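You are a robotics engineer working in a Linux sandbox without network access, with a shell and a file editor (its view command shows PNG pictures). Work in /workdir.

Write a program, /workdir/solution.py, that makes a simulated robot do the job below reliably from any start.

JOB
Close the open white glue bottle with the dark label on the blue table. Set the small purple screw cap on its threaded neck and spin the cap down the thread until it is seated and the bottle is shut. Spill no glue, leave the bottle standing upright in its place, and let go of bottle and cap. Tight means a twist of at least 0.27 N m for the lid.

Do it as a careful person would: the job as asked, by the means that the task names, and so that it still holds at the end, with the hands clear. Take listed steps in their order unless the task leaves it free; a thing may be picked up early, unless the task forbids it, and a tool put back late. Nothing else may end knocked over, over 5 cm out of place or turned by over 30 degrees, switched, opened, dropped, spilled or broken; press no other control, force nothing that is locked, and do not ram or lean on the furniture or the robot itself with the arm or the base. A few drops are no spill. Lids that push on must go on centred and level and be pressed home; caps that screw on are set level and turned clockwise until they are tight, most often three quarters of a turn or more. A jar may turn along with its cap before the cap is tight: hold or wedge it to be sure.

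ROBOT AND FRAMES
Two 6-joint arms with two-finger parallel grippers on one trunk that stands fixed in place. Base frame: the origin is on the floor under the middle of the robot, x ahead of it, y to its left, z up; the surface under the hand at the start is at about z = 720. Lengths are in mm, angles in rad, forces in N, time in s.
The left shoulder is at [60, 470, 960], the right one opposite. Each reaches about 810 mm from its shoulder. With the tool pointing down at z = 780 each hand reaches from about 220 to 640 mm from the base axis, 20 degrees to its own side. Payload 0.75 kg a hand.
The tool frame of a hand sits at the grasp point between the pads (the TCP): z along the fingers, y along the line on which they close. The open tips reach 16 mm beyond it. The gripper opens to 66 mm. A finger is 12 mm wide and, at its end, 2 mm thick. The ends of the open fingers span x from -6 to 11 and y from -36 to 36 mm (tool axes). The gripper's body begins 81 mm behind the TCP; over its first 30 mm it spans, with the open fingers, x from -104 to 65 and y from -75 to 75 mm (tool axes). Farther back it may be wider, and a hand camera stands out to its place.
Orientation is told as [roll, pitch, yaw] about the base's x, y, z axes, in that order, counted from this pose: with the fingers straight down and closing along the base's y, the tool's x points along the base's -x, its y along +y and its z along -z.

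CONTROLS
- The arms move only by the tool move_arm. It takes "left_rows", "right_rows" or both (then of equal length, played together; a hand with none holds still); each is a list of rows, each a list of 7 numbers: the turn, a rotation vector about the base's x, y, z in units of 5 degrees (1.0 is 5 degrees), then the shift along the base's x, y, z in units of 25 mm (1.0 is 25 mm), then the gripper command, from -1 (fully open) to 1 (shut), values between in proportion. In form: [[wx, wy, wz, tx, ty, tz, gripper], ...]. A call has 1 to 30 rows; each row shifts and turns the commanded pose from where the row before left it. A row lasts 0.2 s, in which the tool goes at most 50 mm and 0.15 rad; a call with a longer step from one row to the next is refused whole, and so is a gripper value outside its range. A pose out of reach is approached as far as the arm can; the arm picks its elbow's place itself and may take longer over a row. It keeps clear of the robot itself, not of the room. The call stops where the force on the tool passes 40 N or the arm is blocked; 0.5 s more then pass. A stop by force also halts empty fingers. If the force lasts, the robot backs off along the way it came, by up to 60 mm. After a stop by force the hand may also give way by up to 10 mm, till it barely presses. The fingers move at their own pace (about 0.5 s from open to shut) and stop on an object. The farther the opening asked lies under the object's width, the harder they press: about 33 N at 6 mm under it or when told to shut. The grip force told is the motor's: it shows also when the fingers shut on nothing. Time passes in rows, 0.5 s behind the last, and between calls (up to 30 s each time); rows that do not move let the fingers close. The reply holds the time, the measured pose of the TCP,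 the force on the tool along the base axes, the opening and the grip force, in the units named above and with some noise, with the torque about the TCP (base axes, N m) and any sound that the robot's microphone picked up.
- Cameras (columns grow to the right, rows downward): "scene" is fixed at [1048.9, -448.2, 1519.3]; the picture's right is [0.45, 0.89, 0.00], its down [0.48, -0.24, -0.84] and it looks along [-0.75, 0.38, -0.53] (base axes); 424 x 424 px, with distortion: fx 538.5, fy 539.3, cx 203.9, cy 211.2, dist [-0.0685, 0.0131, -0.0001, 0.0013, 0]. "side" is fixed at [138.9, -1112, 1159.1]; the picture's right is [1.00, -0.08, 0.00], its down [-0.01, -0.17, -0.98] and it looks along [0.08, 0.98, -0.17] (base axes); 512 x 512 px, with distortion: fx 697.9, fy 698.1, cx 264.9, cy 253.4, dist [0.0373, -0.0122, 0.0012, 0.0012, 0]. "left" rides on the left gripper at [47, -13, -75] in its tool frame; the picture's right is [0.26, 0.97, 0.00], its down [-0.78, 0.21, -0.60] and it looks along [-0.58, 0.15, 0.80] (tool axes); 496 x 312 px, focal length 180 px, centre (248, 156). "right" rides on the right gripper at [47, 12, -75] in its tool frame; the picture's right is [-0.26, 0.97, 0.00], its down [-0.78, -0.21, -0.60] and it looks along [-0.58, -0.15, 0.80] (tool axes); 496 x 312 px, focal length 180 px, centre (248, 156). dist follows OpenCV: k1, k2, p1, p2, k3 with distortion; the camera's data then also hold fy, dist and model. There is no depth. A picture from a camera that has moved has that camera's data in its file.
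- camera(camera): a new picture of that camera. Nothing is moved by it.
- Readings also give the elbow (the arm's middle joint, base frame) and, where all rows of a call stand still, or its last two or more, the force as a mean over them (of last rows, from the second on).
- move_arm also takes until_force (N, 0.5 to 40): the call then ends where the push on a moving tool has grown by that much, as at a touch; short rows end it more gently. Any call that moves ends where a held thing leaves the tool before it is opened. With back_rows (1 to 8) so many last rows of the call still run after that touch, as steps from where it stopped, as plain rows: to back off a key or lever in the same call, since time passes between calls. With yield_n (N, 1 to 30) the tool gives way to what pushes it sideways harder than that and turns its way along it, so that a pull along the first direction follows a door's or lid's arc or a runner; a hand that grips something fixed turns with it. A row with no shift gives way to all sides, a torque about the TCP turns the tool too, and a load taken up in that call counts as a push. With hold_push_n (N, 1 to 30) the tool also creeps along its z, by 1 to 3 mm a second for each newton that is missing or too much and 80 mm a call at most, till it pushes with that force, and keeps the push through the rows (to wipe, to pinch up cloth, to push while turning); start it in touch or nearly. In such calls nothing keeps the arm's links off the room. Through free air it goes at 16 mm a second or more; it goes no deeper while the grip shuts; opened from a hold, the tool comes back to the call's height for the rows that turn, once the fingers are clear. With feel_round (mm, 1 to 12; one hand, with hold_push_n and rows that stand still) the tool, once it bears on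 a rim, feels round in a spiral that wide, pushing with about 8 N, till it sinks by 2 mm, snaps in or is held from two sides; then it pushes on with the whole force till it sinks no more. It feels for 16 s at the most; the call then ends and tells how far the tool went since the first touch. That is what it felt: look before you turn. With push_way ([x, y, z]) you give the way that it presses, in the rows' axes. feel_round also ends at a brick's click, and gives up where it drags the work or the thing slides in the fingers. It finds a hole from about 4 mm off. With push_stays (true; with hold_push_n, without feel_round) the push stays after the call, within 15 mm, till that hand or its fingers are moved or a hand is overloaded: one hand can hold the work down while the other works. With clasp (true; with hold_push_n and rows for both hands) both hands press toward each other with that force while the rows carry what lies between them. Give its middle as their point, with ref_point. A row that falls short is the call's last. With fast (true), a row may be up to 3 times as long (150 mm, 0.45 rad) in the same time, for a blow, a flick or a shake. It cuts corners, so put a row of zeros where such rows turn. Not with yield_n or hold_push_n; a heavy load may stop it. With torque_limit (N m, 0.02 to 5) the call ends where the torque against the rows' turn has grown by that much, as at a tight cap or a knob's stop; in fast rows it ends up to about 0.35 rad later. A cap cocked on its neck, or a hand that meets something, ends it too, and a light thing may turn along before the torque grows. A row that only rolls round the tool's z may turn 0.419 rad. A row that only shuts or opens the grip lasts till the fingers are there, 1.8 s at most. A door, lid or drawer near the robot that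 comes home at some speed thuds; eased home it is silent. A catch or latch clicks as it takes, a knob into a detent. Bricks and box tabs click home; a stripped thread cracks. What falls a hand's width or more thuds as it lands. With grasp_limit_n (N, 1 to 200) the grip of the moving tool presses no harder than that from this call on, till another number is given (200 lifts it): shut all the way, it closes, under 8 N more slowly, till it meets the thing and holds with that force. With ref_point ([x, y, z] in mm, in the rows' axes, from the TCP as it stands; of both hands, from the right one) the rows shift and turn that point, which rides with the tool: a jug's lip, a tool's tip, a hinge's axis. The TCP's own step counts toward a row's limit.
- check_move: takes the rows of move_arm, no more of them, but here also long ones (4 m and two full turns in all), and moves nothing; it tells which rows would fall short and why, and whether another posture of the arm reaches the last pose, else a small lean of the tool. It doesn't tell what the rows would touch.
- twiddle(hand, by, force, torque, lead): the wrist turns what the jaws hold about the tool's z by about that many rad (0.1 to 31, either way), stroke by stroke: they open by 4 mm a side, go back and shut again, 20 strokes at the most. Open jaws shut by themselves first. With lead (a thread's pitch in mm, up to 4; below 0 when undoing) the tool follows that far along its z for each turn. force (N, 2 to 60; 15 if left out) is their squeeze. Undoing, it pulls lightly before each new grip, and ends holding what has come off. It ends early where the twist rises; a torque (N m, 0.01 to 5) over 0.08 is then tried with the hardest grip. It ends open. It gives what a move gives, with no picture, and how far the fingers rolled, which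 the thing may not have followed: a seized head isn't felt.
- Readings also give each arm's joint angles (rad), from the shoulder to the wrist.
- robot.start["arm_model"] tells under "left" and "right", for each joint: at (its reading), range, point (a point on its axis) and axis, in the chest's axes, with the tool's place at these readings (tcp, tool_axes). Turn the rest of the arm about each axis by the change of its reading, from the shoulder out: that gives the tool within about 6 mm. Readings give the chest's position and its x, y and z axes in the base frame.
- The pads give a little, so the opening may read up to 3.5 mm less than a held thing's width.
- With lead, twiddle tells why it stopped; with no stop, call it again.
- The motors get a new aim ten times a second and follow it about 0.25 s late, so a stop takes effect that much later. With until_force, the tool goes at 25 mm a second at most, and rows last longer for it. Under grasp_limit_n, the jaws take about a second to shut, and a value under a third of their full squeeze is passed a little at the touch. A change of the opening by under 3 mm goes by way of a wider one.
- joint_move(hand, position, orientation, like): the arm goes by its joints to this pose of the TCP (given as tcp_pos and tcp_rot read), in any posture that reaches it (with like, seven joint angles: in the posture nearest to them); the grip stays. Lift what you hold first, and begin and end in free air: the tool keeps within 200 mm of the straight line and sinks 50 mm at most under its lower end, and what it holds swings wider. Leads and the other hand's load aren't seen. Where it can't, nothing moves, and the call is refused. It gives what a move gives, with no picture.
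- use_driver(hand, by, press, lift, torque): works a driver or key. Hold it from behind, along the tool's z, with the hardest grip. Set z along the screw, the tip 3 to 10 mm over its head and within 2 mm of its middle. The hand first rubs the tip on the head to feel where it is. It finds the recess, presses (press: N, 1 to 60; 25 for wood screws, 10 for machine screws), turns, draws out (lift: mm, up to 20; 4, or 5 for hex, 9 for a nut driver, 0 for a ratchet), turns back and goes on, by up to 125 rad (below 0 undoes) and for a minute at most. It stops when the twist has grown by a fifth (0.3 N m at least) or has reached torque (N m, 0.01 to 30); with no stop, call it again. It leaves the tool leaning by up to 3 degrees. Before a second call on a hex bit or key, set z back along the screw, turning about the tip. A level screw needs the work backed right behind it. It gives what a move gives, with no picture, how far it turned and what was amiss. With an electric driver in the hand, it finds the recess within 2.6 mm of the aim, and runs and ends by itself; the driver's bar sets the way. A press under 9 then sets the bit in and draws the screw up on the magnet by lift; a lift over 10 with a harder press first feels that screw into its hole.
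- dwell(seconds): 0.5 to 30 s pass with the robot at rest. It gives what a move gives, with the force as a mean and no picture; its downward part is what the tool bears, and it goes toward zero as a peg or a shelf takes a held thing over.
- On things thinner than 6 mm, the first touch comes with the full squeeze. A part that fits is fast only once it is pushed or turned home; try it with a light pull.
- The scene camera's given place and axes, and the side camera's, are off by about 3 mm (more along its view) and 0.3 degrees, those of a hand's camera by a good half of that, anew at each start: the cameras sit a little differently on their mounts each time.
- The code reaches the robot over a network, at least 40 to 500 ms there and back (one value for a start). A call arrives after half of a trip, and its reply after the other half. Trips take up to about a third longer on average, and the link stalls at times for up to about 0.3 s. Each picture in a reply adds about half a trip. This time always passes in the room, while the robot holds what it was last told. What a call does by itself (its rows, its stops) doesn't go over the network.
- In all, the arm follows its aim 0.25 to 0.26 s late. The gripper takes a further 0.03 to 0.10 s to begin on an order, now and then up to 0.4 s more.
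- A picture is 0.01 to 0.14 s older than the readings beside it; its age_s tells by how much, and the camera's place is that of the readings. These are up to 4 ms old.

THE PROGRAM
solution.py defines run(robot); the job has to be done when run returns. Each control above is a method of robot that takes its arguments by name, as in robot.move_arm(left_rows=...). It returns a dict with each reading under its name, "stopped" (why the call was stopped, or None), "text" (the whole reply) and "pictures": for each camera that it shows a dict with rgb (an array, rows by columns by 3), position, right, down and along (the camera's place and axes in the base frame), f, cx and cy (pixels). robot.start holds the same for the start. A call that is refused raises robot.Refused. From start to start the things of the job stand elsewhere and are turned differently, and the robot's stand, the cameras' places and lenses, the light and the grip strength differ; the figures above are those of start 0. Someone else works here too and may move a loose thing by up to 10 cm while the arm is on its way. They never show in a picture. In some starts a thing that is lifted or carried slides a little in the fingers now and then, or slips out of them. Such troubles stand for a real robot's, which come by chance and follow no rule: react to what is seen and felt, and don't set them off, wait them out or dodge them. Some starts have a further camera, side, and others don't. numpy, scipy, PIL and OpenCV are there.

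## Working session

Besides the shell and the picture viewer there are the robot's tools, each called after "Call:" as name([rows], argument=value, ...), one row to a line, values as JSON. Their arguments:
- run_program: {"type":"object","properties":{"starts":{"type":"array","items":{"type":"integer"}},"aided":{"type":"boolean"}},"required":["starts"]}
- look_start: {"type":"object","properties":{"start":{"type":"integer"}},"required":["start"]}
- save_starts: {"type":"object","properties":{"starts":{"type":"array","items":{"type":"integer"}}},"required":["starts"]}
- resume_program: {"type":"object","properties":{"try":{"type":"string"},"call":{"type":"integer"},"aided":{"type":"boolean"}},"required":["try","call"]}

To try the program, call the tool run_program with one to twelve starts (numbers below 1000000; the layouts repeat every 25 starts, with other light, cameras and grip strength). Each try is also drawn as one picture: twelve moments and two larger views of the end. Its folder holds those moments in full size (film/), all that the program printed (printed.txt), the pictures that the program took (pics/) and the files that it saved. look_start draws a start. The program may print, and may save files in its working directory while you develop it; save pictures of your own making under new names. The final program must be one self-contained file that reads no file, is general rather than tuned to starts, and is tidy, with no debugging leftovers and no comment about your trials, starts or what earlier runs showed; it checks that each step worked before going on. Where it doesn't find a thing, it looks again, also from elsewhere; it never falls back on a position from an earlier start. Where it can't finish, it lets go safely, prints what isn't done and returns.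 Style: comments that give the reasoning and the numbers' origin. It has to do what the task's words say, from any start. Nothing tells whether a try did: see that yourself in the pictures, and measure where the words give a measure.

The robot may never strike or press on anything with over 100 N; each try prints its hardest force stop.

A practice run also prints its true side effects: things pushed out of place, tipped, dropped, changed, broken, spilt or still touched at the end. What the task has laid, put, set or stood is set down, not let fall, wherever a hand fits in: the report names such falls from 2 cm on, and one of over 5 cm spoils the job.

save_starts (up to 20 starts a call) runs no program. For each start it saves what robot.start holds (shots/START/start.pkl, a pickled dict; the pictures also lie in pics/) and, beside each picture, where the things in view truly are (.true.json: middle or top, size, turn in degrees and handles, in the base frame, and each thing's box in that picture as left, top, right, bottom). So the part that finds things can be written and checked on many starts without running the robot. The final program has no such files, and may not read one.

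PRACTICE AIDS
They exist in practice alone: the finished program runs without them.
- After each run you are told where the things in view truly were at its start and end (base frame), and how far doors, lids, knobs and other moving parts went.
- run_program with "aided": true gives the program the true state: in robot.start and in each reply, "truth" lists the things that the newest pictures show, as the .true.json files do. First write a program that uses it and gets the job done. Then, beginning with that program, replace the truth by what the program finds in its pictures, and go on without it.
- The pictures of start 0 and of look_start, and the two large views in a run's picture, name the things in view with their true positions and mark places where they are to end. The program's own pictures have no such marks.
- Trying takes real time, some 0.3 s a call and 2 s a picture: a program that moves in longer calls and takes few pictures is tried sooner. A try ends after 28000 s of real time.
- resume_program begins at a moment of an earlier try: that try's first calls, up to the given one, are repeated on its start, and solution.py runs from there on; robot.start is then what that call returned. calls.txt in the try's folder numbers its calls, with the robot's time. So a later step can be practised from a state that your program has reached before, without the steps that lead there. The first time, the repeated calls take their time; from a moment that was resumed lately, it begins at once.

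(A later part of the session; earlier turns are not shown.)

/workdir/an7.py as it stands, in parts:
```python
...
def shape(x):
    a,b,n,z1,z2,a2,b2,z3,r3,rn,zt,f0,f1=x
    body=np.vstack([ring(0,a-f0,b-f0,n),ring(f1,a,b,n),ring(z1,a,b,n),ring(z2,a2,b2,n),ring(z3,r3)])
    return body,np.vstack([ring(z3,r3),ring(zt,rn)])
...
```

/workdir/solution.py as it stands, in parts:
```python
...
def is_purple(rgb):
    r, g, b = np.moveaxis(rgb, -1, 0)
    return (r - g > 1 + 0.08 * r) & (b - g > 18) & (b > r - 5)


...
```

Call:
run_program(starts=[1009,2010,3011,4012,5013,6014,7015,8016,9017,10018,11019,12020], aided=false)

```text
start 1009: the program ran to its end; ended at 171 s after 152 calls; force stops 0; side effects: none; picture: runs/030_start1009/film.png
truly, at the start (base frame, mm): glue bottle middle [363.0, -65.0, 806.0], turned -88.0 degrees; cleaner spray trigger middle [570.0, -340.0, 900.0], turned to -0.0 degrees (shut 0.0, open 20.0); lid middle [460.0, -70.0, 735.0], turned 180.0 degrees; cleaner spray middle [570.0, -370.0, 832.0], turned -90.0 degrees
truly, at the end (base frame, mm): glue bottle middle [365.0, -66.0, 806.0], turned -90.0 degrees; lid middle [365.0, -66.0, 881.0], turned -86.0 degrees; cleaner spray trigger middle [570.0, -340.0, 900.0], turned to -0.0 degrees (shut 0.0, open 20.0); cleaner spray middle [570.0, -370.0, 832.0], turned -90.0 degrees
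truly, parts that move: cleaner spray trigger turns from 0 (shut) to 20 (open) degrees: -0 at the start, -0 to -0 on the way, -0 at the end
The bottle is shut with a twist of 0.47 N m and stands in its place.

start 2010: the program ran to its end; ended at 338 s after 259 calls; force stops 0; side effects: none; picture: runs/030_start2010/film.png
truly, at the start (base frame, mm): glue bottle middle [568.0, 71.0, 806.0], turned -41.0 degrees; cleaner spray trigger middle [570.0, -340.0, 900.0], turned to -0.0 degrees (shut 0.0, open 20.0); lid middle [460.0, -70.0, 735.0], turned 180.0 degrees; cleaner spray middle [570.0, -370.0, 832.0], turned -90.0 degrees
truly, at the end (base frame, mm): glue bottle middle [570.0, 70.0, 806.0], turned -43.0 degrees; cleaner spray trigger middle [570.0, -340.0, 900.0], turned to -0.0 degrees (shut 0.0, open 20.0); lid middle [570.0, 70.0, 882.0], turned -54.0 degrees; cleaner spray middle [570.0, -370.0, 832.0], turned -90.0 degrees
truly, parts that move: cleaner spray trigger turns from 0 (shut) to 20 (open) degrees: -0 at the start, -0 to -0 on the way, -0 at the end
The bottle is shut with a twist of 0.50 N m and stands in its place.

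start 3011: the program ran to its end; ended at 351 s after 362 calls; force stops 0; side effects: none; picture: runs/030_start3011/film.png
truly, at the start (base frame, mm): glue bottle middle [548.0, -25.0, 806.0], turned -8.0 degrees; cleaner spray trigger middle [570.0, -340.0, 900.0], turned to -0.0 degrees (shut 0.0, open 20.0); lid middle [460.0, -70.0, 735.0], turned 180.0 degrees; cleaner spray middle [570.0, -370.0, 832.0], turned -90.0 degrees
truly, at the end (base frame, mm): glue bottle middle [546.0, -27.0, 806.0], turned -9.0 degrees; cleaner spray trigger middle [570.0, -340.0, 900.0], turned to -0.0 degrees (shut 0.0, open 20.0); lid middle [546.0, -27.0, 881.0], turned -19.0 degrees; cleaner spray middle [570.0, -370.0, 832.0], turned -90.0 degrees
truly, parts that move: cleaner spray trigger turns from 0 (shut) to 20 (open) degrees: -0 at the start, -0 to -0 on the way, -0 at the end; red sandal toe strap end turns from 0 (shut) to 70 (open) degrees: 35 at the start, 35 to 35 on the way, 35 at the end
The bottle is shut with a twist of 0.50 N m and stands in its place.

start 4012: the program ran to its end; ended at 256 s after 258 calls; force stops 0; side effects: none; picture: runs/030_start4012/film.png
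truly, at the start (base frame, mm): glue bottle middle [322.0, -21.0, 806.0], turned -177.0 degrees; cleaner spray trigger middle [570.0, -339.0, 900.0], turned to -0.0 degrees (shut 0.0, open 20.0); cleaner spray middle [570.0, -370.0, 832.0], turned -90.0 degrees; lid middle [460.0, -70.0, 735.0], turned -180.0 degrees; bar of soap middle [560.0, -495.0, 735.0], turned -90.0 degrees; small scrubbing brush middle [670.0, -490.0, 737.0], turned -90.0 degrees
truly, at the end (base frame, mm): glue bottle middle [323.0, -22.0, 806.0], turned -177.0 degrees; lid middle [323.0, -22.0, 881.0], turned -4.0 degrees; cleaner spray trigger middle [570.0, -339.0, 900.0], turned to -0.0 degrees (shut 0.0, open 20.0); cleaner spray middle [570.0, -370.0, 832.0], turned -90.0 degrees
truly, parts that move: cleaner spray trigger turns from 0 (shut) to 20 (open) degrees: -0 at the start, -0 to -0 on the way, -0 at the end
The bottle is shut with a twist of 0.42 N m and stands in its place.

start 5013: the program ran to its end; ended at 331 s after 354 calls; force stops 0; side effects: none; picture: runs/030_start5013/film.png
truly, at the start (base frame, mm): glue bottle middle [318.0, 165.0, 806.0], turned 148.0 degrees; lid middle [410.0, -70.0, 735.0], turned 180.0 degrees; cleaner spray trigger middle [520.0, -340.0, 900.0], turned to -0.0 degrees (shut 0.0, open 20.0); cleaner spray middle [520.0, -370.0, 832.0], turned -90.0 degrees
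truly, at the end (base frame, mm): glue bottle middle [319.0, 165.0, 806.0], turned 148.0 degrees; lid middle [319.0, 165.0, 881.0], turned -13.0 degrees; cleaner spray trigger middle [520.0, -340.0, 900.0], turned to -0.0 degrees (shut 0.0, open 20.0); cleaner spray middle [520.0, -370.0, 832.0], turned -90.0 degrees
truly, parts that move: cleaner spray trigger turns from 0 (shut) to 20 (open) degrees: -0 at the start, -0 to -0 on the way, -0 at the end
The bottle is shut with a twist of 0.53 N m and stands in its place.

start 6014: the program ran to its end; ended at 244 s after 220 calls; force stops 0; side effects: none; picture: runs/030_start6014/film.png
truly, at the start (base frame, mm): glue bottle middle [458.0, 179.0, 806.0], turned 39.0 degrees; lid middle [410.0, -70.0, 735.0], turned -180.0 degrees; cleaner spray trigger middle [520.0, -339.0, 900.0], turned to -0.0 degrees (shut 0.0, open 20.0); cleaner spray middle [520.0, -370.0, 832.0], turned -90.0 degrees
truly, at the end (base frame, mm): glue bottle middle [455.0, 180.0, 806.0], turned 38.0 degrees; lid middle [455.0, 180.0, 881.0], turned 62.0 degrees; cleaner spray trigger middle [520.0, -339.0, 900.0], turned to -0.0 degrees (shut 0.0, open 20.0); cleaner spray middle [520.0, -370.0, 832.0], turned -90.0 degrees
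truly, parts that move: cleaner spray trigger turns from 0 (shut) to 20 (open) degrees: -0 at the start, -0 to -0 on the way, -0 at the end
The bottle is shut with a twist of 0.63 N m and stands in its place.

start 7015: the program ran to its end; ended at 271 s after 294 calls; force stops 0; side effects: none; picture: runs/030_start7015/film.png
truly, at the start (base frame, mm): glue bottle middle [322.0, 1.0, 806.0], turned -180.0 degrees; lid middle [460.0, -120.0, 735.0], turned -180.0 degrees; cleaner spray trigger middle [570.0, -389.0, 900.0], turned to -0.0 degrees (shut 0.0, open 20.0)
truly, at the end (base frame, mm): glue bottle middle [323.0, 3.0, 806.0], turned 178.0 degrees; lid middle [323.0, 3.0, 882.0], turned -34.0 degrees; cleaner spray trigger middle [570.0, -389.0, 900.0], turned to -0.0 degrees (shut 0.0, open 20.0); cleaner spray middle [570.0, -420.0, 832.0], turned -90.0 degrees
truly, parts that move: cleaner spray trigger turns from 0 (shut) to 20 (open) degrees: -0 at the start, -0 to -0 on the way, -0 at the end
The bottle is shut with a twist of 0.53 N m and stands in its place.

start 8016: the program ran to its end; ended at 276 s after 310 calls; force stops 0; side effects: none; picture: runs/030_start8016/film.png
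truly, at the start (base frame, mm): glue bottle middle [302.0, 111.0, 806.0], turned 141.0 degrees; lid middle [360.0, -120.0, 735.0], turned 180.0 degrees; ankle boot middle [588.0, 260.0, 772.0], turned -179.0 degrees
truly, at the end (base frame, mm): glue bottle middle [301.0, 112.0, 806.0], turned 141.0 degrees; lid middle [301.0, 112.0, 882.0], turned 17.0 degrees; cleaner spray trigger middle [470.0, -390.0, 900.0], turned to -0.0 degrees (shut 0.0, open 20.0); cleaner spray middle [470.0, -420.0, 832.0], turned -90.0 degrees; ankle boot middle [588.0, 260.0, 772.0], turned -179.0 degrees; ankle boot middle [598.0, 364.0, 772.0], turned 180.0 degrees
truly, parts that move: cleaner spray trigger turns from 0 (shut) to 20 (open) degrees: -0 at the start, -0 to -0 on the way, -0 at the end
The bottle is shut with a twist of 0.39 N m and stands in its place.

start 9017: the program ran to its end; ended at 321 s after 336 calls; force stops 0; side effects: none; picture: runs/030_start9017/film.png
truly, at the start (base frame, mm): glue bottle middle [448.0, 200.0, 806.0], turned -118.0 degrees; lid middle [460.0, -20.0, 735.0], turned 180.0 degrees; cleaner spray trigger middle [570.0, -290.0, 900.0], turned to -0.0 degrees (shut 0.0, open 20.0); cleaner spray middle [570.0, -320.0, 832.0], turned -90.0 degrees
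truly, at the end (base frame, mm): glue bottle middle [449.0, 200.0, 806.0], turned -118.0 degrees; lid middle [449.0, 200.0, 881.0], turned -135.0 degrees; cleaner spray trigger middle [570.0, -290.0, 900.0], turned to -0.0 degrees (shut 0.0, open 20.0); cleaner spray middle [570.0, -320.0, 832.0], turned -90.0 degrees
truly, parts that move: cleaner spray trigger turns from 0 (shut) to 20 (open) degrees: -0 at the start, -0 to -0 on the way, -0 at the end
The bottle is shut with a twist of 0.56 N m and stands in its place.

start 10018: the program ran to its end; ended at 186 s after 203 calls; force stops 0; side effects: none; picture: runs/030_start10018/film.png
truly, at the start (base frame, mm): glue bottle middle [317.0, 115.0, 806.0], turned 82.0 degrees; lid middle [410.0, -70.0, 735.0], turned 180.0 degrees; cleaner spray trigger middle [520.0, -340.0, 900.0], turned to -0.0 degrees (shut 0.0, open 20.0)
truly, at the end (base frame, mm): glue bottle middle [319.0, 112.0, 806.0], turned 81.0 degrees; lid middle [319.0, 112.0, 881.0], turned -81.0 degrees; cleaner spray trigger middle [520.0, -340.0, 900.0], turned to -0.0 degrees (shut 0.0, open 20.0); cleaner spray middle [520.0, -370.0, 832.0], turned -90.0 degrees
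truly, parts that move: cleaner spray trigger turns from 0 (shut) to 20 (open) degrees: -0 at the start, -0 to -0 on the way, -0 at the end
The bottle is shut with a twist of 0.60 N m and stands in its place.

start 11019: the program ran to its end; ended at 316 s after 235 calls; force stops 0; side effects: none; picture: runs/030_start11019/film.png
truly, at the start (base frame, mm): glue bottle middle [467.0, 175.0, 806.0], turned 45.0 degrees; lid middle [410.0, -70.0, 735.0], turned -180.0 degrees; cleaner spray trigger middle [520.0, -339.0, 900.0], turned to -0.0 degrees (shut 0.0, open 20.0); cleaner spray middle [520.0, -370.0, 832.0], turned -90.0 degrees; ankle boot middle [638.0, 310.0, 772.0], turned -179.0 degrees
truly, at the end (base frame, mm): glue bottle middle [467.0, 177.0, 806.0], turned 41.0 degrees; lid middle [467.0, 177.0, 882.0], turned 62.0 degrees; cleaner spray trigger middle [520.0, -339.0, 900.0], turned to -0.0 degrees (shut 0.0, open 20.0); cleaner spray middle [520.0, -370.0, 832.0], turned -90.0 degrees
truly, parts that move: cleaner spray trigger turns from 0 (shut) to 20 (open) degrees: -0 at the start, -0 to -0 on the way, -0 at the end
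The bottle is shut with a twist of 0.50 N m and stands in its place.

start 12020: the program ran to its end; ended at 183 s after 199 calls; force stops 0; side effects: none; picture: runs/030_start12020/film.png
truly, at the start (base frame, mm): glue bottle middle [294.0, 89.0, 806.0], turned -87.0 degrees; lid middle [410.0, -120.0, 735.0], turned -180.0 degrees; cleaner spray trigger middle [520.0, -389.0, 900.0], turned to -0.0 degrees (shut 0.0, open 20.0); ankle boot middle [638.0, 260.0, 772.0], turned -179.0 degrees; ankle boot middle [648.0, 364.0, 772.0], turned 180.0 degrees; cleaner spray middle [520.0, -420.0, 832.0], turned -90.0 degrees
truly, at the end (base frame, mm): glue bottle middle [297.0, 88.0, 806.0], turned -87.0 degrees; lid middle [297.0, 88.0, 881.0], turned -73.0 degrees; cleaner spray trigger middle [520.0, -389.0, 900.0], turned to -0.0 degrees (shut 0.0, open 20.0); cleaner spray middle [520.0, -420.0, 832.0], turned -90.0 degrees
truly, parts that move: cleaner spray trigger turns from 0 (shut) to 20 (open) degrees: -0 at the start, -0 to -0 on the way, -0 at the end
The bottle is shut with a twist of 0.67 N m and stands in its place.
```

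```bash
cd /workdir; python3 - <<'E'
import glob,cv2,numpy as np,sys,re,os
sys.path.insert(0,'/workdir'); from solution import is_purple
for g in('027','030'):
    o=[]
    for d in sorted(glob.glob(f'runs/{g}_*')):
        s=''.join(l.split()[3][0] for l in open(d+'/calls.txt') if len(l.split())>3)
        o.append('%s:%d%s'%(d.split('start')[1],len(re.findall('(?<=m)c{8}(?=mm)',s)),'/%d'%open(d+'/out.txt').read().count(' slid ') if g=='027' else ''))
    print(g,*o)
T=[]
for d in sorted(glob.glob('runs/030_*')):
    im=cv2.imread(sorted(glob.glob(d+'/film/*'))[-1]); m=is_purple(cv2.GaussianBlur(im[...,::-1].astype(np.float32),(0,0),1)).astype(np.uint8)
    n,l,s,c=cv2.connectedComponentsWithStats(m); x,y=c[1+s[1:,4].argmax() if n>1 else 0].astype(int)
    im=cv2.copyMakeBorder(im,100,100,100,100,0); t=cv2.resize(im[y+70:y+190,x+55:x+145],None,fx=2.2,fy=2.2,interpolation=cv2.INTER_CUBIC); cv2.putText(t,d.split('start')[1],(4,20),0,.7,(0,255,255),2); T.append(t)
cv2.imwrite('pics/ends030.png',np.vstack([np.hstack(T[:6]),np.hstack(T[6:])]))
E
cmp solution.py runs/030_start1009/solution.py && echo "solution.py is the file that ran"
```

```text
027 103403:0/0 214504:1/1 325605:0/0 436706:2/3 547807:0/0 658908:0/0 70000:0/0 760022:0/0 81201:0/0 871123:0/0 92302:0/0 982224:1/1
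030 10018:0 1009:0 11019:0 12020:0 2010:1 3011:2 4012:0 5013:2 6014:0 7015:0 8016:0 9017:0
solution.py is the file that ran
```

View /workdir/pics/ends030.png

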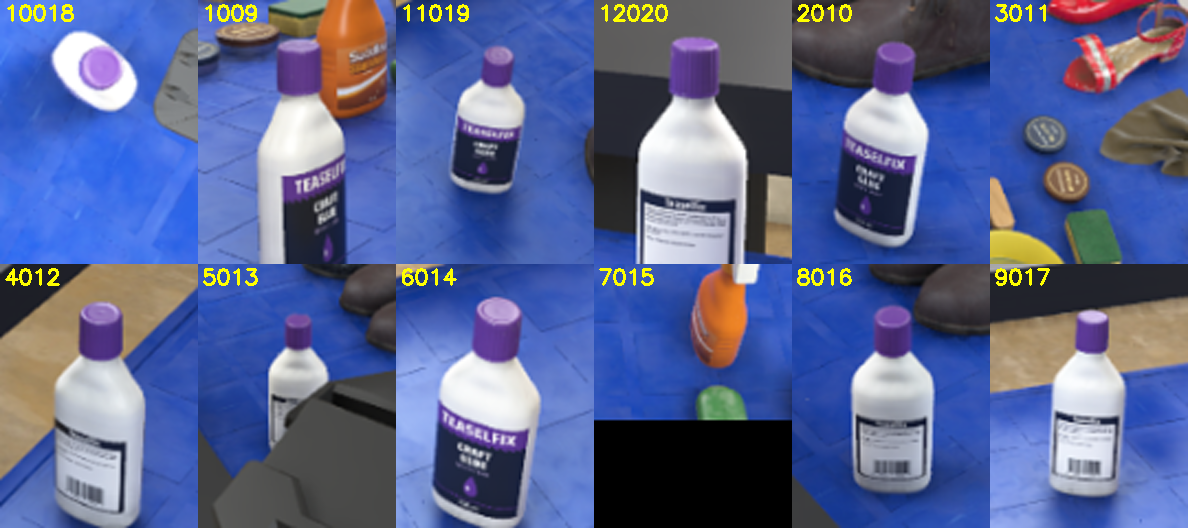

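```bash
cd /workdir; python3 - <<'E'
import glob,cv2,numpy as np
R=[]
for s in('3011','7015'):
    ims=[cv2.imread(sorted(glob.glob(f'runs/030_start{s}/pics/*_{c}.png'))[-1]) for c in('side','left','right')]
    R.append(np.hstack([cv2.resize(i,(round(i.shape[1]*312/i.shape[0]),312)) for i in ims]))
w=max(r.shape[1] for r in R); cv2.imwrite('pics/a.png',np.vstack([cv2.copyMakeBorder(r,0,0,0,w-r.shape[1],0) for r in R]))
E
```

```text
(no output)
```

View /workdir/pics/a.png

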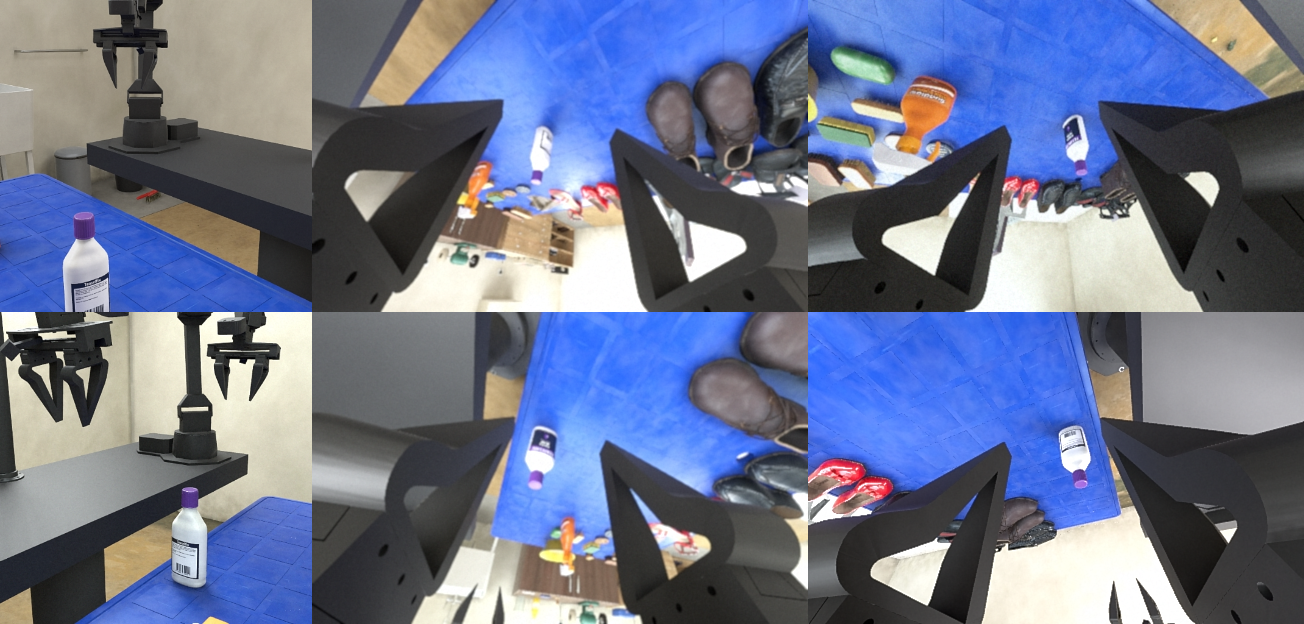

